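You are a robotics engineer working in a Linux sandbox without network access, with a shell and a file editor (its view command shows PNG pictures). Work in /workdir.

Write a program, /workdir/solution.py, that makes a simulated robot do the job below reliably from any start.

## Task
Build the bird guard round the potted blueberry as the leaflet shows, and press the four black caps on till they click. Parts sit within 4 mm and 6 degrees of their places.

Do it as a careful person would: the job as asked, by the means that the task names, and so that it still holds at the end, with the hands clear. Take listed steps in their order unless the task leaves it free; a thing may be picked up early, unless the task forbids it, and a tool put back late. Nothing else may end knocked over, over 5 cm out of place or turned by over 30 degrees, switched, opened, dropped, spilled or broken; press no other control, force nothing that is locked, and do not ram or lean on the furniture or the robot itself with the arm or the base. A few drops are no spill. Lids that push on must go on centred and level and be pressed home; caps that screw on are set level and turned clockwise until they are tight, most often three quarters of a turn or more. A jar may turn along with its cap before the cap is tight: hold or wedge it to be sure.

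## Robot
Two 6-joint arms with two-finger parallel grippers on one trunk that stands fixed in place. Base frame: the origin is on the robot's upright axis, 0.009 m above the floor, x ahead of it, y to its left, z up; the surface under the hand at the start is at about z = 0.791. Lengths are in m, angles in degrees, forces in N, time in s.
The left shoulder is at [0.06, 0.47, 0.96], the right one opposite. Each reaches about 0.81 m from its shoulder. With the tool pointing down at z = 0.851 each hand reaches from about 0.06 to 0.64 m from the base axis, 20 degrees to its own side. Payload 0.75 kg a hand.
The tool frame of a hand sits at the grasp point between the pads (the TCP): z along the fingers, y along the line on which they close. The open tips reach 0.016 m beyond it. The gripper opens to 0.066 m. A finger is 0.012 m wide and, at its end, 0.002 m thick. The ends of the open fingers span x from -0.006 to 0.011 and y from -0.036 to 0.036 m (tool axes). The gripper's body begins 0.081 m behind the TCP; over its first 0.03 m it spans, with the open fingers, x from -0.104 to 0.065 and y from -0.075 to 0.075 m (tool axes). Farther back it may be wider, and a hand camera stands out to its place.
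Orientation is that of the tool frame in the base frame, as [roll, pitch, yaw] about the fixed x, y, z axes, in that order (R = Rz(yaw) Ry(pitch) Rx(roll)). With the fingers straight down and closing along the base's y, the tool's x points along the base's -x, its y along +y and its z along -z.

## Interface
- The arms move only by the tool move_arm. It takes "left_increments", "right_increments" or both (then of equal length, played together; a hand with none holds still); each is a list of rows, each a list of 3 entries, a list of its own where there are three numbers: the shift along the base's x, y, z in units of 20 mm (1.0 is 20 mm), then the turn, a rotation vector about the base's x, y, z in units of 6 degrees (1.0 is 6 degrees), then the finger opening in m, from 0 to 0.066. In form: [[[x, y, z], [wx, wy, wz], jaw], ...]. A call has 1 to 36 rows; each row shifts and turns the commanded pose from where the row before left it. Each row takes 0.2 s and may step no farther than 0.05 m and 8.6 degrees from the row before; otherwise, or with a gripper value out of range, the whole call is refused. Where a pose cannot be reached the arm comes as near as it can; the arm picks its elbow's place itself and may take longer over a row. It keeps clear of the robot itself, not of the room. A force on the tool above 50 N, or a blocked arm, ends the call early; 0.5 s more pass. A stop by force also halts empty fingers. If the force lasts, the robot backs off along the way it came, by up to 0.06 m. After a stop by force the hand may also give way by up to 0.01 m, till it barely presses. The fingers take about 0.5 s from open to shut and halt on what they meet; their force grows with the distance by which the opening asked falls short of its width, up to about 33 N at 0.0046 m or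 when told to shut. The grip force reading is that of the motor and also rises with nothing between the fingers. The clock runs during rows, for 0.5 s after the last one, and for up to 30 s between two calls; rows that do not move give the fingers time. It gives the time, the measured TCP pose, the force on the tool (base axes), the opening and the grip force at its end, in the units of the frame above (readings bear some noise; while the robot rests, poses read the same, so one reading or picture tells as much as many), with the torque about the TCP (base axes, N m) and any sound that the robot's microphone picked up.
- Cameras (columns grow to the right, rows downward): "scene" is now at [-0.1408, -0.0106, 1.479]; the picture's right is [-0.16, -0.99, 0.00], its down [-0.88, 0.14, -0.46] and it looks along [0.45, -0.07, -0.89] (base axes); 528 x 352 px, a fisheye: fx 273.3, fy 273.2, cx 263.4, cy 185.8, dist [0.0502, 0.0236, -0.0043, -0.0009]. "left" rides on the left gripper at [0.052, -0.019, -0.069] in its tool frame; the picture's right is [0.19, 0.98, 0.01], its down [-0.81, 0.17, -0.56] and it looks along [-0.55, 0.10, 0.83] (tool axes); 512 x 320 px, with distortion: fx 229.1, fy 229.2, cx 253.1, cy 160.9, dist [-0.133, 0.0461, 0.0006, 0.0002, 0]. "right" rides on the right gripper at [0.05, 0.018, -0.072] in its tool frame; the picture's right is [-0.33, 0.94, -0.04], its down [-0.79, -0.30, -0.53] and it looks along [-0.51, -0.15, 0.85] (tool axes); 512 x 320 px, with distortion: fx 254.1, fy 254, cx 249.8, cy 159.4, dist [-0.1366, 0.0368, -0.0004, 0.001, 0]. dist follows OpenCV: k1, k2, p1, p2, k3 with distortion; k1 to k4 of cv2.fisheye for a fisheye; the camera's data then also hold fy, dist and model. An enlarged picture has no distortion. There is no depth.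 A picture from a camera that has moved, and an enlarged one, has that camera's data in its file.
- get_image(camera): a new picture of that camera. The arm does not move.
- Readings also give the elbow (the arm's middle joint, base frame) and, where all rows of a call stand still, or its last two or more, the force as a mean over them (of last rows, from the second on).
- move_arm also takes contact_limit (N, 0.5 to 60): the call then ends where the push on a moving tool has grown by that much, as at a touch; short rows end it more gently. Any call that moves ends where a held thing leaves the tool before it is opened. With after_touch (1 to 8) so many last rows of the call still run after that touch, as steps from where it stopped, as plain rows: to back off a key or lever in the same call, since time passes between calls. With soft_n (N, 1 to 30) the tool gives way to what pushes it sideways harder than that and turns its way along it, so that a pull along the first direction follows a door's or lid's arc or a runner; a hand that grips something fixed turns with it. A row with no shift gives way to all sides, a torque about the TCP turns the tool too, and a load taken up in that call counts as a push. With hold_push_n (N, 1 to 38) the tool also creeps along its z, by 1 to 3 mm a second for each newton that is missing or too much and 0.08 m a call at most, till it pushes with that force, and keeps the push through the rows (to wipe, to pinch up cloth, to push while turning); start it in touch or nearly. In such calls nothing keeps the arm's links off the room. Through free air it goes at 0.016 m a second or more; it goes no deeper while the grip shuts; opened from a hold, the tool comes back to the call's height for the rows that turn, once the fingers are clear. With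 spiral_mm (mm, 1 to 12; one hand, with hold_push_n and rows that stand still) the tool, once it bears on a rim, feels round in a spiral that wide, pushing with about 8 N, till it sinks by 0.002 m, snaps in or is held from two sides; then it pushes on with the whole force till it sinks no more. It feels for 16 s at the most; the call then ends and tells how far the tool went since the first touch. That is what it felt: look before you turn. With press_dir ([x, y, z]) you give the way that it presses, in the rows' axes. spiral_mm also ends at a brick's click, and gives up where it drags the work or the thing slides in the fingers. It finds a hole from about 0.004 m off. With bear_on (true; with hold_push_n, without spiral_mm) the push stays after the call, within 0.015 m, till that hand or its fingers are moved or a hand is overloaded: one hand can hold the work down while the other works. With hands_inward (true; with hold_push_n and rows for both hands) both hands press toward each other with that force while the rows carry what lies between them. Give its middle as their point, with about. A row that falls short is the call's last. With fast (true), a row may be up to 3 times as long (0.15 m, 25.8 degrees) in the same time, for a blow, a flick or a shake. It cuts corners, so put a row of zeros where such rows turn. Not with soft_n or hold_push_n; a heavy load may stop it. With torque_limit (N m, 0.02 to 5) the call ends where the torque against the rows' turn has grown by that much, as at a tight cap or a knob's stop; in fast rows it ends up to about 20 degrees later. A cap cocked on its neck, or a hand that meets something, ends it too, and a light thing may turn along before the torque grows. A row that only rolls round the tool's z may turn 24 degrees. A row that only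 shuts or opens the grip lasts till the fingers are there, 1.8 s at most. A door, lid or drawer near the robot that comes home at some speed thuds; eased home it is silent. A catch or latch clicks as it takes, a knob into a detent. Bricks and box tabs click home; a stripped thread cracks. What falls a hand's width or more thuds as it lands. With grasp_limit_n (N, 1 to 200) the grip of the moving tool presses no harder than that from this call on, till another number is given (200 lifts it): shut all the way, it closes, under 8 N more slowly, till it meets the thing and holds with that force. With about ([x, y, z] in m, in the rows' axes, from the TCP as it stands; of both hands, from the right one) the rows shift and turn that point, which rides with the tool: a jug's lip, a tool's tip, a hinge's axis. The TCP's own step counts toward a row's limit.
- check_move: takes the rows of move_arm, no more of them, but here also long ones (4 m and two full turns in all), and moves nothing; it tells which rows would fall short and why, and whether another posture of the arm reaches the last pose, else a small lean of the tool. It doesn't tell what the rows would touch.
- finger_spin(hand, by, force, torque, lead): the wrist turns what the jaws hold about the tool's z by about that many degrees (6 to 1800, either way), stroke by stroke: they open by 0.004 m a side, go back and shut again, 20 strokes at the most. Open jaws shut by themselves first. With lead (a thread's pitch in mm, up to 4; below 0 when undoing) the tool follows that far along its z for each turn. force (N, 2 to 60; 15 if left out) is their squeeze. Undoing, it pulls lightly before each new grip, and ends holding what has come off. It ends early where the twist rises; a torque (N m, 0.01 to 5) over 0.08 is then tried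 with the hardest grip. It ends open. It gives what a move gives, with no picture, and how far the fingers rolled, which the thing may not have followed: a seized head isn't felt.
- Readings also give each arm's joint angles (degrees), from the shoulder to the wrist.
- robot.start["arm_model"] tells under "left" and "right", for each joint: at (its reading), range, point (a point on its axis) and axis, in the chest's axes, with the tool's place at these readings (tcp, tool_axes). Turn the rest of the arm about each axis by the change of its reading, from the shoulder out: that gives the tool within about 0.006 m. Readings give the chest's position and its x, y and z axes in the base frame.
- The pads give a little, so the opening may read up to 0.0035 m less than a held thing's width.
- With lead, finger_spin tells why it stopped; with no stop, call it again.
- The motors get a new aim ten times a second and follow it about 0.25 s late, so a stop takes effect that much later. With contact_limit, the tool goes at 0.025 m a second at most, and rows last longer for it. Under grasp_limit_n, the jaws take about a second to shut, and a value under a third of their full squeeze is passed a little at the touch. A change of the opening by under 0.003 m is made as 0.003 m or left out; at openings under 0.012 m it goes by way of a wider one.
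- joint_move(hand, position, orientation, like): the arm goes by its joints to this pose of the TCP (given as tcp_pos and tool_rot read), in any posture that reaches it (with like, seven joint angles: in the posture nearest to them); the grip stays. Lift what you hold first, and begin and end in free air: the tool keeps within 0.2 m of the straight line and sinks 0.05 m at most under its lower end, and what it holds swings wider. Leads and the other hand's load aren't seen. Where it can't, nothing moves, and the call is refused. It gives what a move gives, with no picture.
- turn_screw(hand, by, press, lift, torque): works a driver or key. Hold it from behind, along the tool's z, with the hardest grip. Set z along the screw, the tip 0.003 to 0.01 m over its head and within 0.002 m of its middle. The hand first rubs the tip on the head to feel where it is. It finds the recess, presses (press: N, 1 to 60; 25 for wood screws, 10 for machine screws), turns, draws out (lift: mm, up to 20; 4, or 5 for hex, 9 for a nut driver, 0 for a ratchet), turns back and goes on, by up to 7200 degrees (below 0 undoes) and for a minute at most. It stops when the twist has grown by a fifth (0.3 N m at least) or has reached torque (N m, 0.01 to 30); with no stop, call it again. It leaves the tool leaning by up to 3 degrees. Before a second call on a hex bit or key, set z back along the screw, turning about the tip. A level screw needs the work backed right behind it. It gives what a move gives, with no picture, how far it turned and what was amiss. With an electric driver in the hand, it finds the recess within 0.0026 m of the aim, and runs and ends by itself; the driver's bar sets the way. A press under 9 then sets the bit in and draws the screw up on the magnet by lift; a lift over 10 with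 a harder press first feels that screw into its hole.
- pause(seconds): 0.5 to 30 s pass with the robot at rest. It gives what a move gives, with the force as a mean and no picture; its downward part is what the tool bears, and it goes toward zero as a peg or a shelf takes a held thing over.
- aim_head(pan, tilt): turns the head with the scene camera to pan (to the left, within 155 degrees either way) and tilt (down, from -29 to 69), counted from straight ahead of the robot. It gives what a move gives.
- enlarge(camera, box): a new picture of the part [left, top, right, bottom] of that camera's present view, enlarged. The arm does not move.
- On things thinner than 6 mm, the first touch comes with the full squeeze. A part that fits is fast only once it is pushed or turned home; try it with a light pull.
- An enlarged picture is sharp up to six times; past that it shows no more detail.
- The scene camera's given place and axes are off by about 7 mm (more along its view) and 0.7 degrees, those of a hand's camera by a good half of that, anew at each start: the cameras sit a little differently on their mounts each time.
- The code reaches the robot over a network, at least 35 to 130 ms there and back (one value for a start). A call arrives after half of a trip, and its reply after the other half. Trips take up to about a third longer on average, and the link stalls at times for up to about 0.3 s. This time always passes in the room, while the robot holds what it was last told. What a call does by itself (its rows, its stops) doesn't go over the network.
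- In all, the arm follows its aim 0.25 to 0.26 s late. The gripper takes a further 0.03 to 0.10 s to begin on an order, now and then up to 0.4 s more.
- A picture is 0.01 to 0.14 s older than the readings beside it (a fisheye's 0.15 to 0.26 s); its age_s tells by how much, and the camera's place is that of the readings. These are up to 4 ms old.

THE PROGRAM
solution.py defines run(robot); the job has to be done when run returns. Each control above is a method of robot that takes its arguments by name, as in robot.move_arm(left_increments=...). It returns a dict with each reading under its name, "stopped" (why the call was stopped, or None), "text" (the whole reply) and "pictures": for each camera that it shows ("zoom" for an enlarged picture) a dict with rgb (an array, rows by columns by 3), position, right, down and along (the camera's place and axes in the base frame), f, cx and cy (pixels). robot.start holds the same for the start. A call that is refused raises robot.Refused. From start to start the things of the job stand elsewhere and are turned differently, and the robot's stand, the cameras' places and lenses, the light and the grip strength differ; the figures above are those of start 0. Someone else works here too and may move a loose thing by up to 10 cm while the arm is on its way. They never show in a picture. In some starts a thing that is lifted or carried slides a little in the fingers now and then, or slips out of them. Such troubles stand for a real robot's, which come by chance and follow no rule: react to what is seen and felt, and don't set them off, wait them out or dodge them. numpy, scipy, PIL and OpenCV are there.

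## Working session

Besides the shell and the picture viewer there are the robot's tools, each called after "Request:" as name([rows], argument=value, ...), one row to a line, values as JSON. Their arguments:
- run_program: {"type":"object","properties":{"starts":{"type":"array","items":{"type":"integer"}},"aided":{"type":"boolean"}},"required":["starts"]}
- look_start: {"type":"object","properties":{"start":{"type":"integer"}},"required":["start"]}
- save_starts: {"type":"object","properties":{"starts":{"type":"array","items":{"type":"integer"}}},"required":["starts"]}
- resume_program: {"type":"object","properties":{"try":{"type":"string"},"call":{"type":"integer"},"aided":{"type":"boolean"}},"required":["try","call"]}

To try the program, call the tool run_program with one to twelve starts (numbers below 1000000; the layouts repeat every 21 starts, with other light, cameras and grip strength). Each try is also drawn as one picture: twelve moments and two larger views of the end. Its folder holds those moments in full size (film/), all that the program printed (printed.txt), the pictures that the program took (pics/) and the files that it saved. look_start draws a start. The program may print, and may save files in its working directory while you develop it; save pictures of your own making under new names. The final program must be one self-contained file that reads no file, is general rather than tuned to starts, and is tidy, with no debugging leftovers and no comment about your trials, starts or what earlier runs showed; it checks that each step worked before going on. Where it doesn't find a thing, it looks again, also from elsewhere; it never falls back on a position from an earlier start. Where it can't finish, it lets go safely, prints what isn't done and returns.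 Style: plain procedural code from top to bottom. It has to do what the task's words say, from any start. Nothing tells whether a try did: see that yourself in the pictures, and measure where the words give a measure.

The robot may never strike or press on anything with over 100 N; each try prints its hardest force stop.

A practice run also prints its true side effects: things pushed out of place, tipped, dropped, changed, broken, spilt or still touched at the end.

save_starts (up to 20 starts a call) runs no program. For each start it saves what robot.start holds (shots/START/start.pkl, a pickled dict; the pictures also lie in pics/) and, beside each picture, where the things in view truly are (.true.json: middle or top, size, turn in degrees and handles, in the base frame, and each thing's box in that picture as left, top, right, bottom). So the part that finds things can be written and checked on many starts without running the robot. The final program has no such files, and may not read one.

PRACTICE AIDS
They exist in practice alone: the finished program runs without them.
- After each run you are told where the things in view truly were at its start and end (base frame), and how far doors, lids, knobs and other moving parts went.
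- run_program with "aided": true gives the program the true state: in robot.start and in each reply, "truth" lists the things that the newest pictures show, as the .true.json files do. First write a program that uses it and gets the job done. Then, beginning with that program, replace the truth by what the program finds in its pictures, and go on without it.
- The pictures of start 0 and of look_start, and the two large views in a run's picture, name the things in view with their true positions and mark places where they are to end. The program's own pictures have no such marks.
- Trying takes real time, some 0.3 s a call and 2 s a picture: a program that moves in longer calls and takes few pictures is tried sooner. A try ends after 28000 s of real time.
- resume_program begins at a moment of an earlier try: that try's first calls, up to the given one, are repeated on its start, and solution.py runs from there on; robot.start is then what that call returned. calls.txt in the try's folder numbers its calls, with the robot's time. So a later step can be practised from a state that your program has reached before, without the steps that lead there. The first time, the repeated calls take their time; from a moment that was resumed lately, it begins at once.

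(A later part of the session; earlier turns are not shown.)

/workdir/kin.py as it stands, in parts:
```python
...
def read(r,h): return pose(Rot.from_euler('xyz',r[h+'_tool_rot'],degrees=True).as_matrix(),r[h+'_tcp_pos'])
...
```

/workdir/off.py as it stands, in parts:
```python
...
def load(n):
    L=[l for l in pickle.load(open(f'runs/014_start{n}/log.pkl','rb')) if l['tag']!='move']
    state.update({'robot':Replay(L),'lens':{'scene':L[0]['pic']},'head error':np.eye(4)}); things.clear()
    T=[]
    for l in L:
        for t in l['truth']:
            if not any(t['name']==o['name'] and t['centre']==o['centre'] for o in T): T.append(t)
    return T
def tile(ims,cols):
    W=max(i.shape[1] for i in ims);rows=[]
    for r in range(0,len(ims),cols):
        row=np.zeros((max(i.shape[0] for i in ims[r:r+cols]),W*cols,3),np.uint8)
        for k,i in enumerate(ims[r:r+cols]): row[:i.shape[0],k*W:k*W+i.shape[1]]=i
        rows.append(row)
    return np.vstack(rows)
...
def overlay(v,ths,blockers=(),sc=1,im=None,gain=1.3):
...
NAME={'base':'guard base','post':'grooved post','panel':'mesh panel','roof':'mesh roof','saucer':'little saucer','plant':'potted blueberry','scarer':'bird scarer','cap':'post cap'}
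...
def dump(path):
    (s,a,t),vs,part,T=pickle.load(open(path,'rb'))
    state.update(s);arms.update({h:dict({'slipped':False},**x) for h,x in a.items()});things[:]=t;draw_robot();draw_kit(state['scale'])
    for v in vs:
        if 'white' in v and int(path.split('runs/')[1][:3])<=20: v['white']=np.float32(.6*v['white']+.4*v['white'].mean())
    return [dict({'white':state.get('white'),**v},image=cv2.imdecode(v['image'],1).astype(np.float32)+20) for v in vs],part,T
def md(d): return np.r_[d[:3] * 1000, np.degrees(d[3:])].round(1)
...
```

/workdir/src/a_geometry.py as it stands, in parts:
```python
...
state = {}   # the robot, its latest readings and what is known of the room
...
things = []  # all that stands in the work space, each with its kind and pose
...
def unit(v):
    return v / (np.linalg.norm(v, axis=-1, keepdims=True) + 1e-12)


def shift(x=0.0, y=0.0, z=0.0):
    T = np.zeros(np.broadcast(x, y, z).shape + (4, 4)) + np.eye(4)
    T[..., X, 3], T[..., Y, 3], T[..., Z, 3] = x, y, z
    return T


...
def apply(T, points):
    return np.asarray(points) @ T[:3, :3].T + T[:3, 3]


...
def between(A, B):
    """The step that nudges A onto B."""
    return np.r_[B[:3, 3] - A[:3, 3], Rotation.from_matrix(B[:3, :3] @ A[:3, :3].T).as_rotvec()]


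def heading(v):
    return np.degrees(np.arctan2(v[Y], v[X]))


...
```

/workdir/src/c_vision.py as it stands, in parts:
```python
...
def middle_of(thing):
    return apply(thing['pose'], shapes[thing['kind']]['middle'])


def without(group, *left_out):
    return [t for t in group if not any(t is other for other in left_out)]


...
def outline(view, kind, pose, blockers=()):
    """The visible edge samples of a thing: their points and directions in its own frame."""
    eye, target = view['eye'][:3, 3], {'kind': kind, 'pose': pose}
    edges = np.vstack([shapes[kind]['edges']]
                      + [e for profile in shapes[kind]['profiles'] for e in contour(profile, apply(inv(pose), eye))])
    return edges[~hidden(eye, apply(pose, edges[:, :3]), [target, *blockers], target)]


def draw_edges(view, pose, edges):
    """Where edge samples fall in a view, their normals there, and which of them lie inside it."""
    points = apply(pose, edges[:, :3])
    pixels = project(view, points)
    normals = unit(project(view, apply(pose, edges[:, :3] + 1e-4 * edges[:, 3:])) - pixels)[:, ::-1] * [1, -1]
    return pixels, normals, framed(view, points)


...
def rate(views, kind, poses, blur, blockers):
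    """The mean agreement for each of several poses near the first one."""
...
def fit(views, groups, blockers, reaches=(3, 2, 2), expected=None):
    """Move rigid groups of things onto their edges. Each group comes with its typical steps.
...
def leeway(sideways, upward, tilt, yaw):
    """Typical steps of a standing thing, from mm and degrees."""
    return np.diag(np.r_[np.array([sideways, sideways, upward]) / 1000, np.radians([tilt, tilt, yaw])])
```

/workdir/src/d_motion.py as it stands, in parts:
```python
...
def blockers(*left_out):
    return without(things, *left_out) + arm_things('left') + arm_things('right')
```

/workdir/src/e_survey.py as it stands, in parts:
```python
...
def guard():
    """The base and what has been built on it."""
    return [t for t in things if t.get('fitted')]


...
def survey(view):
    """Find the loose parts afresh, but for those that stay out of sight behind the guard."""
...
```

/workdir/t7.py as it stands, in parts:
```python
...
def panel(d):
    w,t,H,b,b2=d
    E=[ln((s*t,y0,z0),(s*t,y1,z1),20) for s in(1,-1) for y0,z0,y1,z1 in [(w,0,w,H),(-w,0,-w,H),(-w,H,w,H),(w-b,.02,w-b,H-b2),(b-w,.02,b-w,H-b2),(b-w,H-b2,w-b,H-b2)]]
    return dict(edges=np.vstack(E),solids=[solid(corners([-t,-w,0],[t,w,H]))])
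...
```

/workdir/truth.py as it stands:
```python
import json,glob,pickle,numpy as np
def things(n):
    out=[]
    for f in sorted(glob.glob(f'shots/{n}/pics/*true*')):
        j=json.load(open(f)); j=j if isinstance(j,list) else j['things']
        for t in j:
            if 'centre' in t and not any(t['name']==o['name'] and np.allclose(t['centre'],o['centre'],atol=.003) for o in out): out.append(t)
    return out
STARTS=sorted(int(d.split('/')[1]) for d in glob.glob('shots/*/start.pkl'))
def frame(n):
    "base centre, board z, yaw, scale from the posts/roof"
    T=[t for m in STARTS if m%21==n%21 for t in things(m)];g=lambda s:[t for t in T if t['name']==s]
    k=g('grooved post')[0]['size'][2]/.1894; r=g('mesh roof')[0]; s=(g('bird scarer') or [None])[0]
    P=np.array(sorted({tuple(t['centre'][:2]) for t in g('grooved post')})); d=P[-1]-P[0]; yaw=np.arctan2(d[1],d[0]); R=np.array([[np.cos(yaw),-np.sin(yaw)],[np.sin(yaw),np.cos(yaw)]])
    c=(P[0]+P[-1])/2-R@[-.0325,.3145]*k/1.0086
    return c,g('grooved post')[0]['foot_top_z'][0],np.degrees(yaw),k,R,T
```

View /workdir/v/a.jpg

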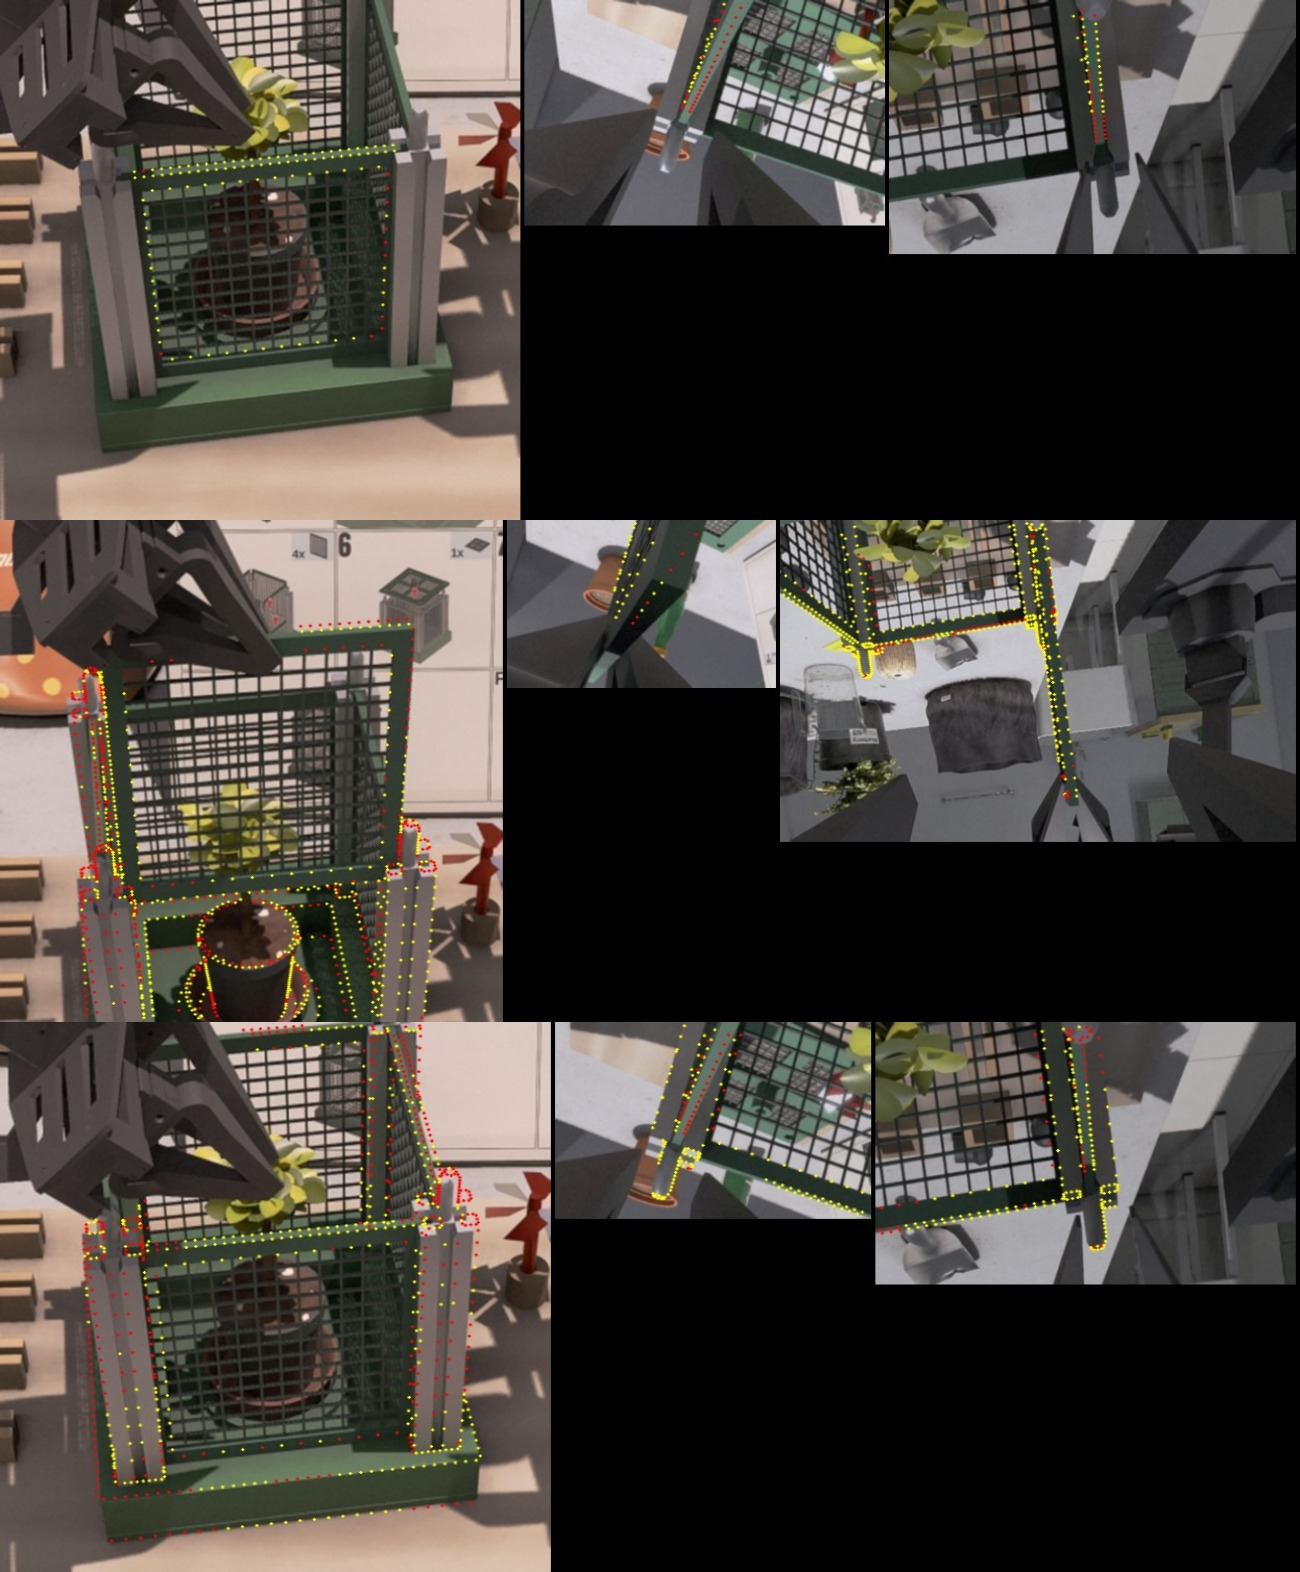

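```bash
cd /workdir && cat > t64.py <<'EOF'
"head distance: score of each group against a shift of the head along its ray to the base"
exec(open('off.py').read())
fs=[sorted(glob.glob(d+'/o/*survey.pkl'))[:1] for d in sorted(glob.glob('runs/02[0134]_start*'))]
fs=[f[0] for f in fs if f][int(sys.argv[1])::2]
for f in fs:
    (v,),_,T=dump(f);eye=v['eye'][:3,3];ray=unit(things[0]['pose'][:3,3]-eye);out=[]
    ds=np.arange(-24,25,3)
    for kind in('base','board','post','roof'):
        S=[]
        for d in ds:
            s=[]
            for t in things:
                if t['kind']==kind:
                    r=middle_of(t)-eye;k=d/1000*ray[Z]/(t['pose'][Z,3]-eye[Z])
                    u={'kind':kind,'pose':shift(*r*k)@t['pose']};H=[dict(o,pose=shift(*(middle_of(o)-eye)*k)@o['pose']) for o in without(things,t)]
                    fit([v],[([u],leeway(3,0,0,1))],H);s.append(rate([v],kind,u['pose'][None],1,H)[0])
            S.append(np.mean(s))
        out.append('%s %+3d %.2f(%.2f)'%(kind,ds[np.argmax(S)],max(S),S[8]))
    print(f[5:-18].ljust(12),'head along %+5.1f'%(1000*(apply(state['head error'],eye)-eye)@ray),' | '.join(out),flush=True)
EOF
(python3 t64.py 0 > /tmp/a0 2>&1 & python3 t64.py 1 > /tmp/a1 2>&1; wait); sort /tmp/a0 /tmp/a1
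```

```text
020_start0   head along  +2.3 base  +0 0.87(0.87) | board  +3 0.86(0.81) | post +12 0.70(0.70) | roof  +0 0.68(0.68)
020_start1   head along +10.0 base  +0 0.88(0.88) | board  +3 0.78(0.73) | post  +6 0.75(0.75) | roof  -3 0.73(0.72)
020_start13  head along  -1.1 base  +0 0.86(0.86) | board  +3 0.77(0.69) | post  +6 0.67(0.67) | roof  +0 0.67(0.67)
020_start14  head along  +1.0 base  +0 0.88(0.88) | board  +3 0.82(0.79) | post +15 0.70(0.70) | roof  +3 0.70(0.70)
020_start18  head along  +2.4 base  +0 0.86(0.86) | board  +3 0.83(0.77) | post +15 0.67(0.66) | roof  +3 0.66(0.66)
020_start2   head along  -6.0 base  +0 0.86(0.86) | board  +3 0.79(0.76) | post  +0 0.66(0.66) | roof  +3 0.63(0.63)
020_start31  head along  +1.4 base  +0 0.86(0.86) | board  +0 0.79(0.79) | post  +6 0.71(0.70) | roof  +0 0.69(0.69)
020_start4   head along  +4.3 base  +0 0.84(0.84) | board  +3 0.82(0.75) | post +15 0.67(0.67) | roof  -3 0.65(0.64)
020_start6   head along  +2.3 base  +0 0.81(0.81) | board  +0 0.75(0.75) | post +12 0.65(0.65) | roof  -6 0.67(0.66)
020_start7   head along  -1.6 base  +0 0.84(0.84) | board  +3 0.79(0.78) | post +12 0.66(0.66) | roof  -3 0.65(0.65)
021_start22  head along  -7.1 base  +0 0.83(0.83) | board  +3 0.77(0.70) | post  +9 0.72(0.72) | roof  +3 0.73(0.73)
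021_start24  head along  +1.0 base  +0 0.85(0.85) | board  +3 0.84(0.77) | post +18 0.70(0.69) | roof  +0 0.68(0.68)
021_start30  head along  -0.4 base  +0 0.88(0.88) | board  +3 0.78(0.77) | post +15 0.72(0.71) | roof  +0 0.65(0.65)
021_start32  head along  -5.8 base  +0 0.85(0.85) | board  +3 0.83(0.77) | post +12 0.67(0.67) | roof  +3 0.67(0.67)
021_start34  head along  -1.7 base  +0 0.88(0.88) | board  +3 0.80(0.77) | post +12 0.68(0.68) | roof  +0 0.69(0.69)
021_start35  head along  +5.8 base  +0 0.86(0.86) | board  +3 0.84(0.81) | post +15 0.67(0.66) | roof  +3 0.66(0.66)
021_start37  head along +16.0 base  +3 0.78(0.77) | board  +0 0.73(0.73) | post +12 0.69(0.69) | roof  -3 0.62(0.61)
021_start40  head along  +3.8 base  +0 0.72(0.72) | board  +6 0.72(0.66) | post  +9 0.74(0.73) | roof -12 0.63(0.60)
021_start41  head along  -5.7 base  +0 0.85(0.85) | board  -3 0.75(0.75) | post  +9 0.70(0.70) | roof  -3 0.65(0.65)
021_start46  head along +13.2 base  +0 0.90(0.90) | board  +6 0.82(0.72) | post +21 0.71(0.70) | roof  +0 0.70(0.70)
021_start49  head along  -8.8 base  +3 0.89(0.89) | board  +3 0.81(0.76) | post +18 0.71(0.69) | roof  -3 0.69(0.69)
023_start21  head along  +9.2 base  +0 0.84(0.84) | board  +3 0.82(0.79) | post  +6 0.64(0.64) | roof  +0 0.63(0.63)
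023_start41  head along  -2.9 base  +0 0.85(0.85) | board  +0 0.75(0.75) | post  +9 0.70(0.69) | roof  +0 0.66(0.66)
023_start46  head along +12.4 base  +3 0.90(0.90) | board  +6 0.82(0.70) | post +21 0.71(0.70) | roof  +0 0.71(0.71)
024_start42  head along  +6.1 base  +0 0.85(0.85) | board  +3 0.84(0.81) | post  +9 0.70(0.69) | roof  +0 0.68(0.68)
024_start43  head along  +9.6 base  +0 0.87(0.87) | board  +3 0.81(0.76) | post  +9 0.73(0.72) | roof  +0 0.70(0.70)
024_start44  head along  +1.8 base  +0 0.84(0.84) | board  +3 0.80(0.76) | post  +0 0.71(0.71) | roof  +0 0.66(0.66)
024_start54  head along  -4.2 base  +0 0.90(0.90) | board  +6 0.81(0.69) | post +21 0.73(0.73) | roof  +3 0.67(0.67)
024_start55  head along  +8.2 base  -3 0.85(0.84) | board  +3 0.75(0.75) | post +15 0.70(0.69) | roof  -3 0.68(0.68)
024_start56  head along  -7.6 base  +0 0.88(0.88) | board  +3 0.84(0.79) | post  +3 0.73(0.73) | roof  +0 0.68(0.68)
024_start57  head along  -1.2 base  +0 0.87(0.87) | board  +3 0.82(0.76) | post +15 0.68(0.67) | roof  +0 0.65(0.65)
024_start61  head along  -6.8 base  +0 0.81(0.81) | board  +3 0.76(0.71) | post +12 0.68(0.68) | roof  +0 0.64(0.64)
024_start67  head along  +6.2 base  -3 0.79(0.78) | board  +6 0.77(0.72) | post +15 0.72(0.70) | roof -21 0.64(0.61)
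024_start70  head along  +0.8 base  +0 0.90(0.90) | board  +3 0.73(0.66) | post  +6 0.69(0.68) | roof  +0 0.74(0.74)
```

```bash
cd /workdir && cat > t65.py <<'EOF'
exec(open('off.py').read())
ims=[]
for n in('0066_survey','0316_survey','0453_survey'):
    (v,),_,T=dump('runs/024_start67/o/%s.pkl'%n)
    im=overlay(v,[t for t in things],things,1);ims.append(im[130:760,250:1130])
    print(n,things[0]['pose'][:3,3]*1000,heading(things[0]['pose'][:3,0]),[(t['centre'],t['yaw'],t['size']) for t in T if t['name']==NAME['base']][0],state['scale'])
cv2.imwrite('v/a.jpg',tile(ims[::2],2))
EOF
python3 t65.py; sed -n 1,50p src/c_vision.py
```

```text
# ---------------------------------------------------------------- pictures

def given_pose(picture):
    T = shift(*picture['position'])
    U, _, V = np.linalg.svd(np.transpose([picture['right'], picture['down'], picture['along']]))
    T[:3, :3] = U @ V
    return T


def camera_pose(camera):
    if camera == 'scene':
        return state['head error'] @ given_pose(state['lens']['scene'])
    return tool_pose(camera) @ arms[camera]['mount']


def lens_pixels(camera, eye, points):
    """Where points fall in the camera's plain picture; those outside it are left out."""
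    lens = state['lens'][camera]
    P = apply(inv(eye), points)
    P = P[(P[:, Z] > 0.02) & (np.hypot(P[:, X], P[:, Y]) < 1.7 * P[:, Z])]
    r = np.hypot(P[:, X], P[:, Y]) / P[:, Z] + 1e-9
    a = np.arctan(r) if lens.get('model') == 'fisheye' else r
    stretch = a * (1 + lens['dist'][0] * a ** 2 + lens['dist'][1] * a ** 4) / r
    pixels = lens['f'] * P[:, :2] * (stretch / P[:, Z])[:, None] + [lens['cx'], lens['cy']]
    return pixels[((pixels > 0) & (pixels < lens['rgb'].shape[1::-1])).all(1)]


def enlarged(camera, middle, half, distance):
    """A view of part of the camera's picture, no finer than half a millimetre a pixel at that distance."""
    box = [int(v) for v in (*(middle - half), *(middle + half))]
    picture = state['robot'].enlarge(camera=camera, box=box)['pictures']['zoom']
    shrink = min(1, distance / 0.00045 / picture['f'])
    image = cv2.resize(picture['rgb'].astype(np.float32), None, fx=shrink, fy=shrink, interpolation=cv2.INTER_AREA)
    return {'camera': camera, 'image': cv2.GaussianBlur(image, (0, 0), 0.7) + 20, 'f': picture['f'] * shrink,
            'centre': (np.array([picture['cx'], picture['cy']]) + 0.5) * shrink - 0.5,
            'eye': state['head error'] @ given_pose(picture) if camera == 'scene' else camera_pose(camera)}


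def snap(camera, points, margin=0.015):
    """An enlarged view of these points, or None if they lie outside the camera's picture."""
    lens, eye = state['lens'][camera], camera_pose(camera)
    pixels = lens_pixels(camera, eye, points)
    if len(pixels) < 0.15 * len(points):
        return None
    size = np.array(lens['rgb'].shape[1::-1])
    distance = np.linalg.norm(np.mean(points, 0) - eye[:3, 3])
    half = np.minimum(np.maximum(np.ptp(pixels, axis=0) / 2 + margin * lens['f'] / distance, 40), size / 2)
    return enlarged(camera, np.clip((pixels.min(0) + pixels.max(0)) / 2, half, size - half), half, distance)

Traceback (most recent call last):
  File "/workdir/t65.py", line 6, in <module>
    print(n,things[0]['pose'][:3,3]*1000,heading(things[0]['pose'][:3,0]),[(t['centre'],t['yaw'],t['size']) for t in T if t['name']==NAME['base']][0],state['scale'])
                                                                          ~~~~~~~~~~~~~~~~~~~~~~~~~~~~~~~~~~~~~~~~~~~~~~~~~~~~~~~~~~~~~~~~~~~~~~~~^^^
IndexError: list index out of range
```

View /workdir/v/a.jpg

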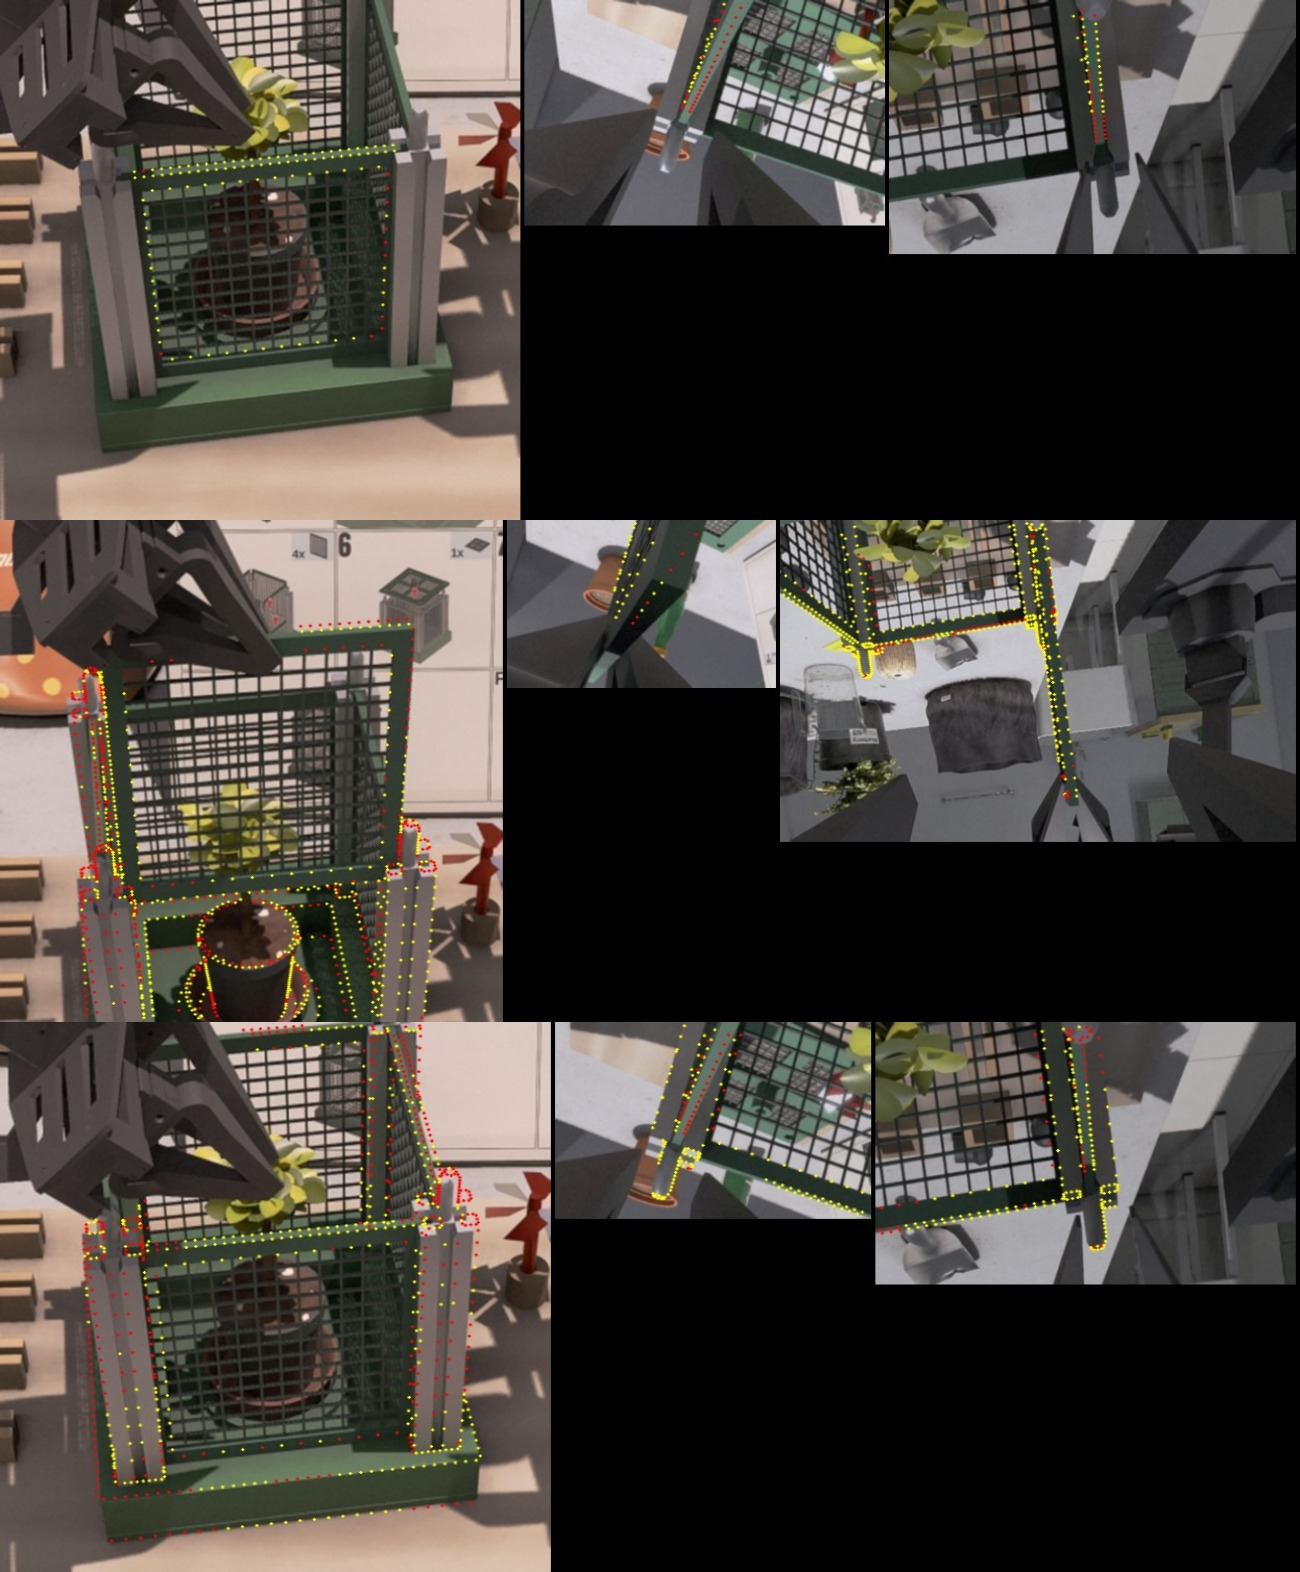

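```bash
cd /workdir && cat > t65.py <<'EOF'
exec(open('off.py').read())
ims=[]
for n in('0066_survey','0316_survey','0453_survey'):
    (v,),_,T=dump('runs/024_start67/o/%s.pkl'%n)
    im=overlay(v,[t for t in things],things,1);ims.append(im[130:760,250:1130])
    print(n,things[0]['pose'][:3,3]*1000,heading(things[0]['pose'][:3,0]),state['scale'],md(between(np.eye(4),state['head error'])))
cv2.imwrite('v/a.jpg',tile(ims[::2],2))
EOF
python3 t65.py; ls runs/024_start67/pics | head -3; cat runs/024_start67/pics/000_scene.json
```

```text
0066_survey [530.73  30.38 815.53] 0.7131977152908187 0.001011958246540247 [ 12.1  -5.7 -17.1  -0.6  -0.9   0.5]
0316_survey [500.03  45.91 815.3 ] 7.388558882124181 0.001011958246540247 [ 12.1  -5.7 -17.1  -0.6  -0.9   0.5]
0453_survey [499.22  46.05 815.31] 7.591483310078344 0.001011958246540247 [ 12.1  -5.7 -17.1  -0.6  -0.9   0.5]
000_left.json
000_left.png
000_right.json
{"position": [-0.1317, 0.036, 1.4976], "right": [0.4314, -0.9022, 0.0], "down": [-0.6792, -0.3248, -0.6582], "along": [0.5938, 0.2839, -0.7529], "f": 260.0, "cx": 256.3, "cy": 179.3, "fy": 260.0, "dist": [0.0482, 0.0296, -0.007, -0.0008], "model": "fisheye", "age_s": 0.241}
```

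View /workdir/v/a.jpg

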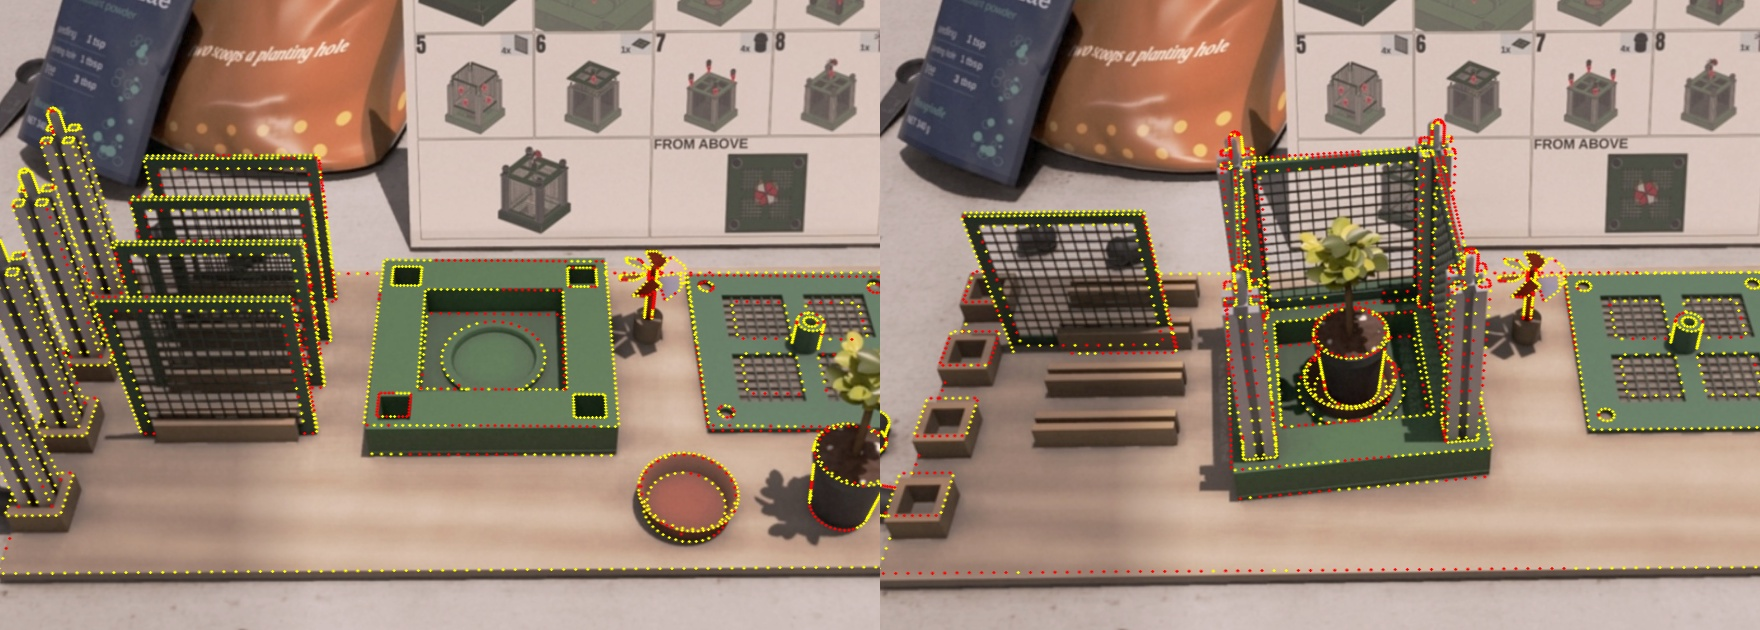

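```bash
cd /workdir && cat > t66.py <<'EOF'
"free fit of base+posts in a head view with all four posts standing"
exec(open('off.py').read())
for d in sorted(glob.glob('runs/02[0134]_start*'))[int(sys.argv[1])::2]:
    best=None
    for f in sorted(glob.glob(d+'/o/*panel.pkl'))+sorted(glob.glob(d+'/o/*survey.pkl')):
        (s,a,t),vs,part,T=pickle.load(open(f,'rb'))
        if not vs or vs[0]['camera']!='scene' or sum(bool(x.get('fitted')) and x['kind']=='post' for x in t)<4: continue
        if 'survey' in f: continue
        vs,part,T=dump(f);v=vs[0];n=0
        for t in guard():
            if t['kind'] in('base','post'): n+=draw_edges(v,t['pose'],outline(v,t['kind'],t['pose'],blockers(t)))[2].sum()
        if best is None or n>best[0]: best=n,f
        if n>650: break
    if not best: continue
    vs,part,T=dump(best[1]);v=vs[0];B=things[0]['pose'];G=[t for t in guard() if t['kind'] in('base','post')];H=without(blockers(),*G)
    sc=lambda G:np.mean([rate([v],t['kind'],t['pose'][None],1,H+without(G,t))[0] for t in G]);s0=sc(G);R=[]
    ray=unit(B[:3,3]+[0,0,.1]-v['eye'][:3,3])
    for dd in(-.01,0,.01,.02,.03):
        g=[dict(t,pose=shift(*dd*ray)@t['pose']) for t in G];fit([v],[(g,leeway(15,15,1,1))],g+without(H,state['board']),(6,4,3,2,2));R.append((sc(g),g))
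    s,g=max(R,key=lambda r:r[0]);m=between(B@shift(z=.1),g[0]['pose']@shift(z=.1))
    sz=[t['size'][2] for t in T if t['name']==NAME['post']][:1]
    print(d[5:].ljust(12),best[0],'%.2f>%.2f'%(s0,s),'along %.1f'%(1000*m[:3]@ray),md(m),'k %.4f'%(1000*state['scale']),[round(x/.1885,3) for x in sz],flush=True)
EOF
(python3 t66.py 0 > /tmp/a0 2>&1 & python3 t66.py 1 > /tmp/a1 2>&1; wait); sort /tmp/a0 /tmp/a1
```

```text
020_start0   683 0.63>0.71 along -0.7 [-0.3  0.5  0.6 -0.2  0.1 -0. ] k 1.0110 [1.013]
020_start1   310 0.15>0.36 along -7.0 [-5.3  0.4  4.6 -0.8  0.6 -0.2] k 1.0451 [1.045]
020_start13  660 0.57>0.66 along 0.5 [ 0.7  0.3 -0.1 -0.2  0.2 -0.1] k 0.9924 [0.992]
020_start14  672 0.63>0.67 along -2.0 [-1.2  0.5  1.6 -0.1  0.1 -0.1] k 1.0262 [1.029]
020_start18  726 0.37>0.66 along 0.0 [ 0.3  0.9  0.1 -0.5  0.1 -0.2] k 1.0094 [1.013]
020_start2   729 0.61>0.65 along -0.8 [-0.4  0.4  0.7 -0.1  0.2 -0. ] k 1.0229 [1.029]
020_start31  649 0.38>0.69 along -2.4 [-1.4  0.8  1.9 -0.5  0.3 -0.3] k 1.0451 [1.05]
020_start4   778 0.40>0.64 along 0.3 [ 0.4  0.7 -0.  -0.6  0.3 -0.2] k 1.0141 [1.013]
020_start6   691 0.38>0.62 along -3.3 [-1.9  0.9  2.6 -0.5  0.4 -0.3] k 1.0088 [1.013]
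020_start7   316 0.32>0.34 along -0.9 [-0.6  0.2  0.6 -0.1 -0.   0. ] k 1.0360 [1.04]
021_start22  675 0.52>0.67 along -2.1 [-1.4  0.5  1.6 -0.3  0.2 -0.1] k 1.0449 [1.045]
021_start24  648 0.41>0.70 along -0.7 [-0.5  0.9  0.5 -0.6  0.2 -0.2] k 1.0387 [1.04]
021_start30  703 0.39>0.72 along 1.5 [ 1.1  1.1 -1.1 -0.7 -0.3 -0.4] k 1.0376 [1.04]
021_start32  763 0.55>0.60 along -1.3 [-0.9  0.4  0.9 -0.2  0.3 -0.1] k 1.0409 [1.04]
021_start34  693 0.68>0.69 along 0.0 [ 0.3 -0.   0.3  0.1 -0.   0.1] k 0.9915 [0.992]
021_start37  761 0.27>0.63 along -1.1 [ 0.   1.3  1.5 -0.9  0.7 -0.6] k 0.9893 [0.992]
021_start41  746 0.26>0.67 along 1.3 [ 0.8  1.1 -1.3 -1.  -0.4 -0. ] k 0.9976 [0.997]
021_start46  707 0.70>0.70 along -0.8 [-0.6  0.   0.6  0.   0.1  0. ] k 1.0123 [1.013]
021_start49  685 0.34>0.72 along -0.6 [-0.4  1.   0.4 -0.9  0.2 -0.5] k 1.0357 [1.04]
024_start42  697 0.63>0.68 along -2.9 [-2.2  0.2  1.8 -0.2  0.1 -0.1] k 1.0092 [1.013]
024_start43  665 0.44>0.73 along -1.2 [-0.6  0.7  1.1 -0.4  0.2 -0.1] k 1.0458 [1.045]
024_start44  749 0.36>0.66 along 0.2 [ 0.3  0.7 -0.2 -0.7  0.2 -0.3] k 1.0247 [1.029]
024_start54  635 0.50>0.70 along 1.9 [ 1.4  0.4 -1.4 -0.3 -0.3 -0.1] k 1.0616 [1.066]
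024_start55  701 0.33>0.68 along -0.6 [-0.5  0.9  0.2 -0.9 -0.3 -0.3] k 0.9923 [0.992]
024_start56  747 0.63>0.66 along -1.4 [-1.  -0.2  1.  -0.  -0.   0. ] k 1.0269 [1.029]
024_start57  703 0.57>0.66 along -0.5 [-0.1  0.4  0.5 -0.2  0.1 -0.1] k 1.0434 [1.05]
024_start61  640 0.36>0.60 along -1.4 [-0.9  0.5  1.1 -0.5  0.3 -0.2] k 1.0353 [1.04]
024_start67  723 0.22>0.72 along 2.4 [ 1.2  1.4 -2.2 -1.  -1.6 -0.2] k 1.0120 [1.013]
```

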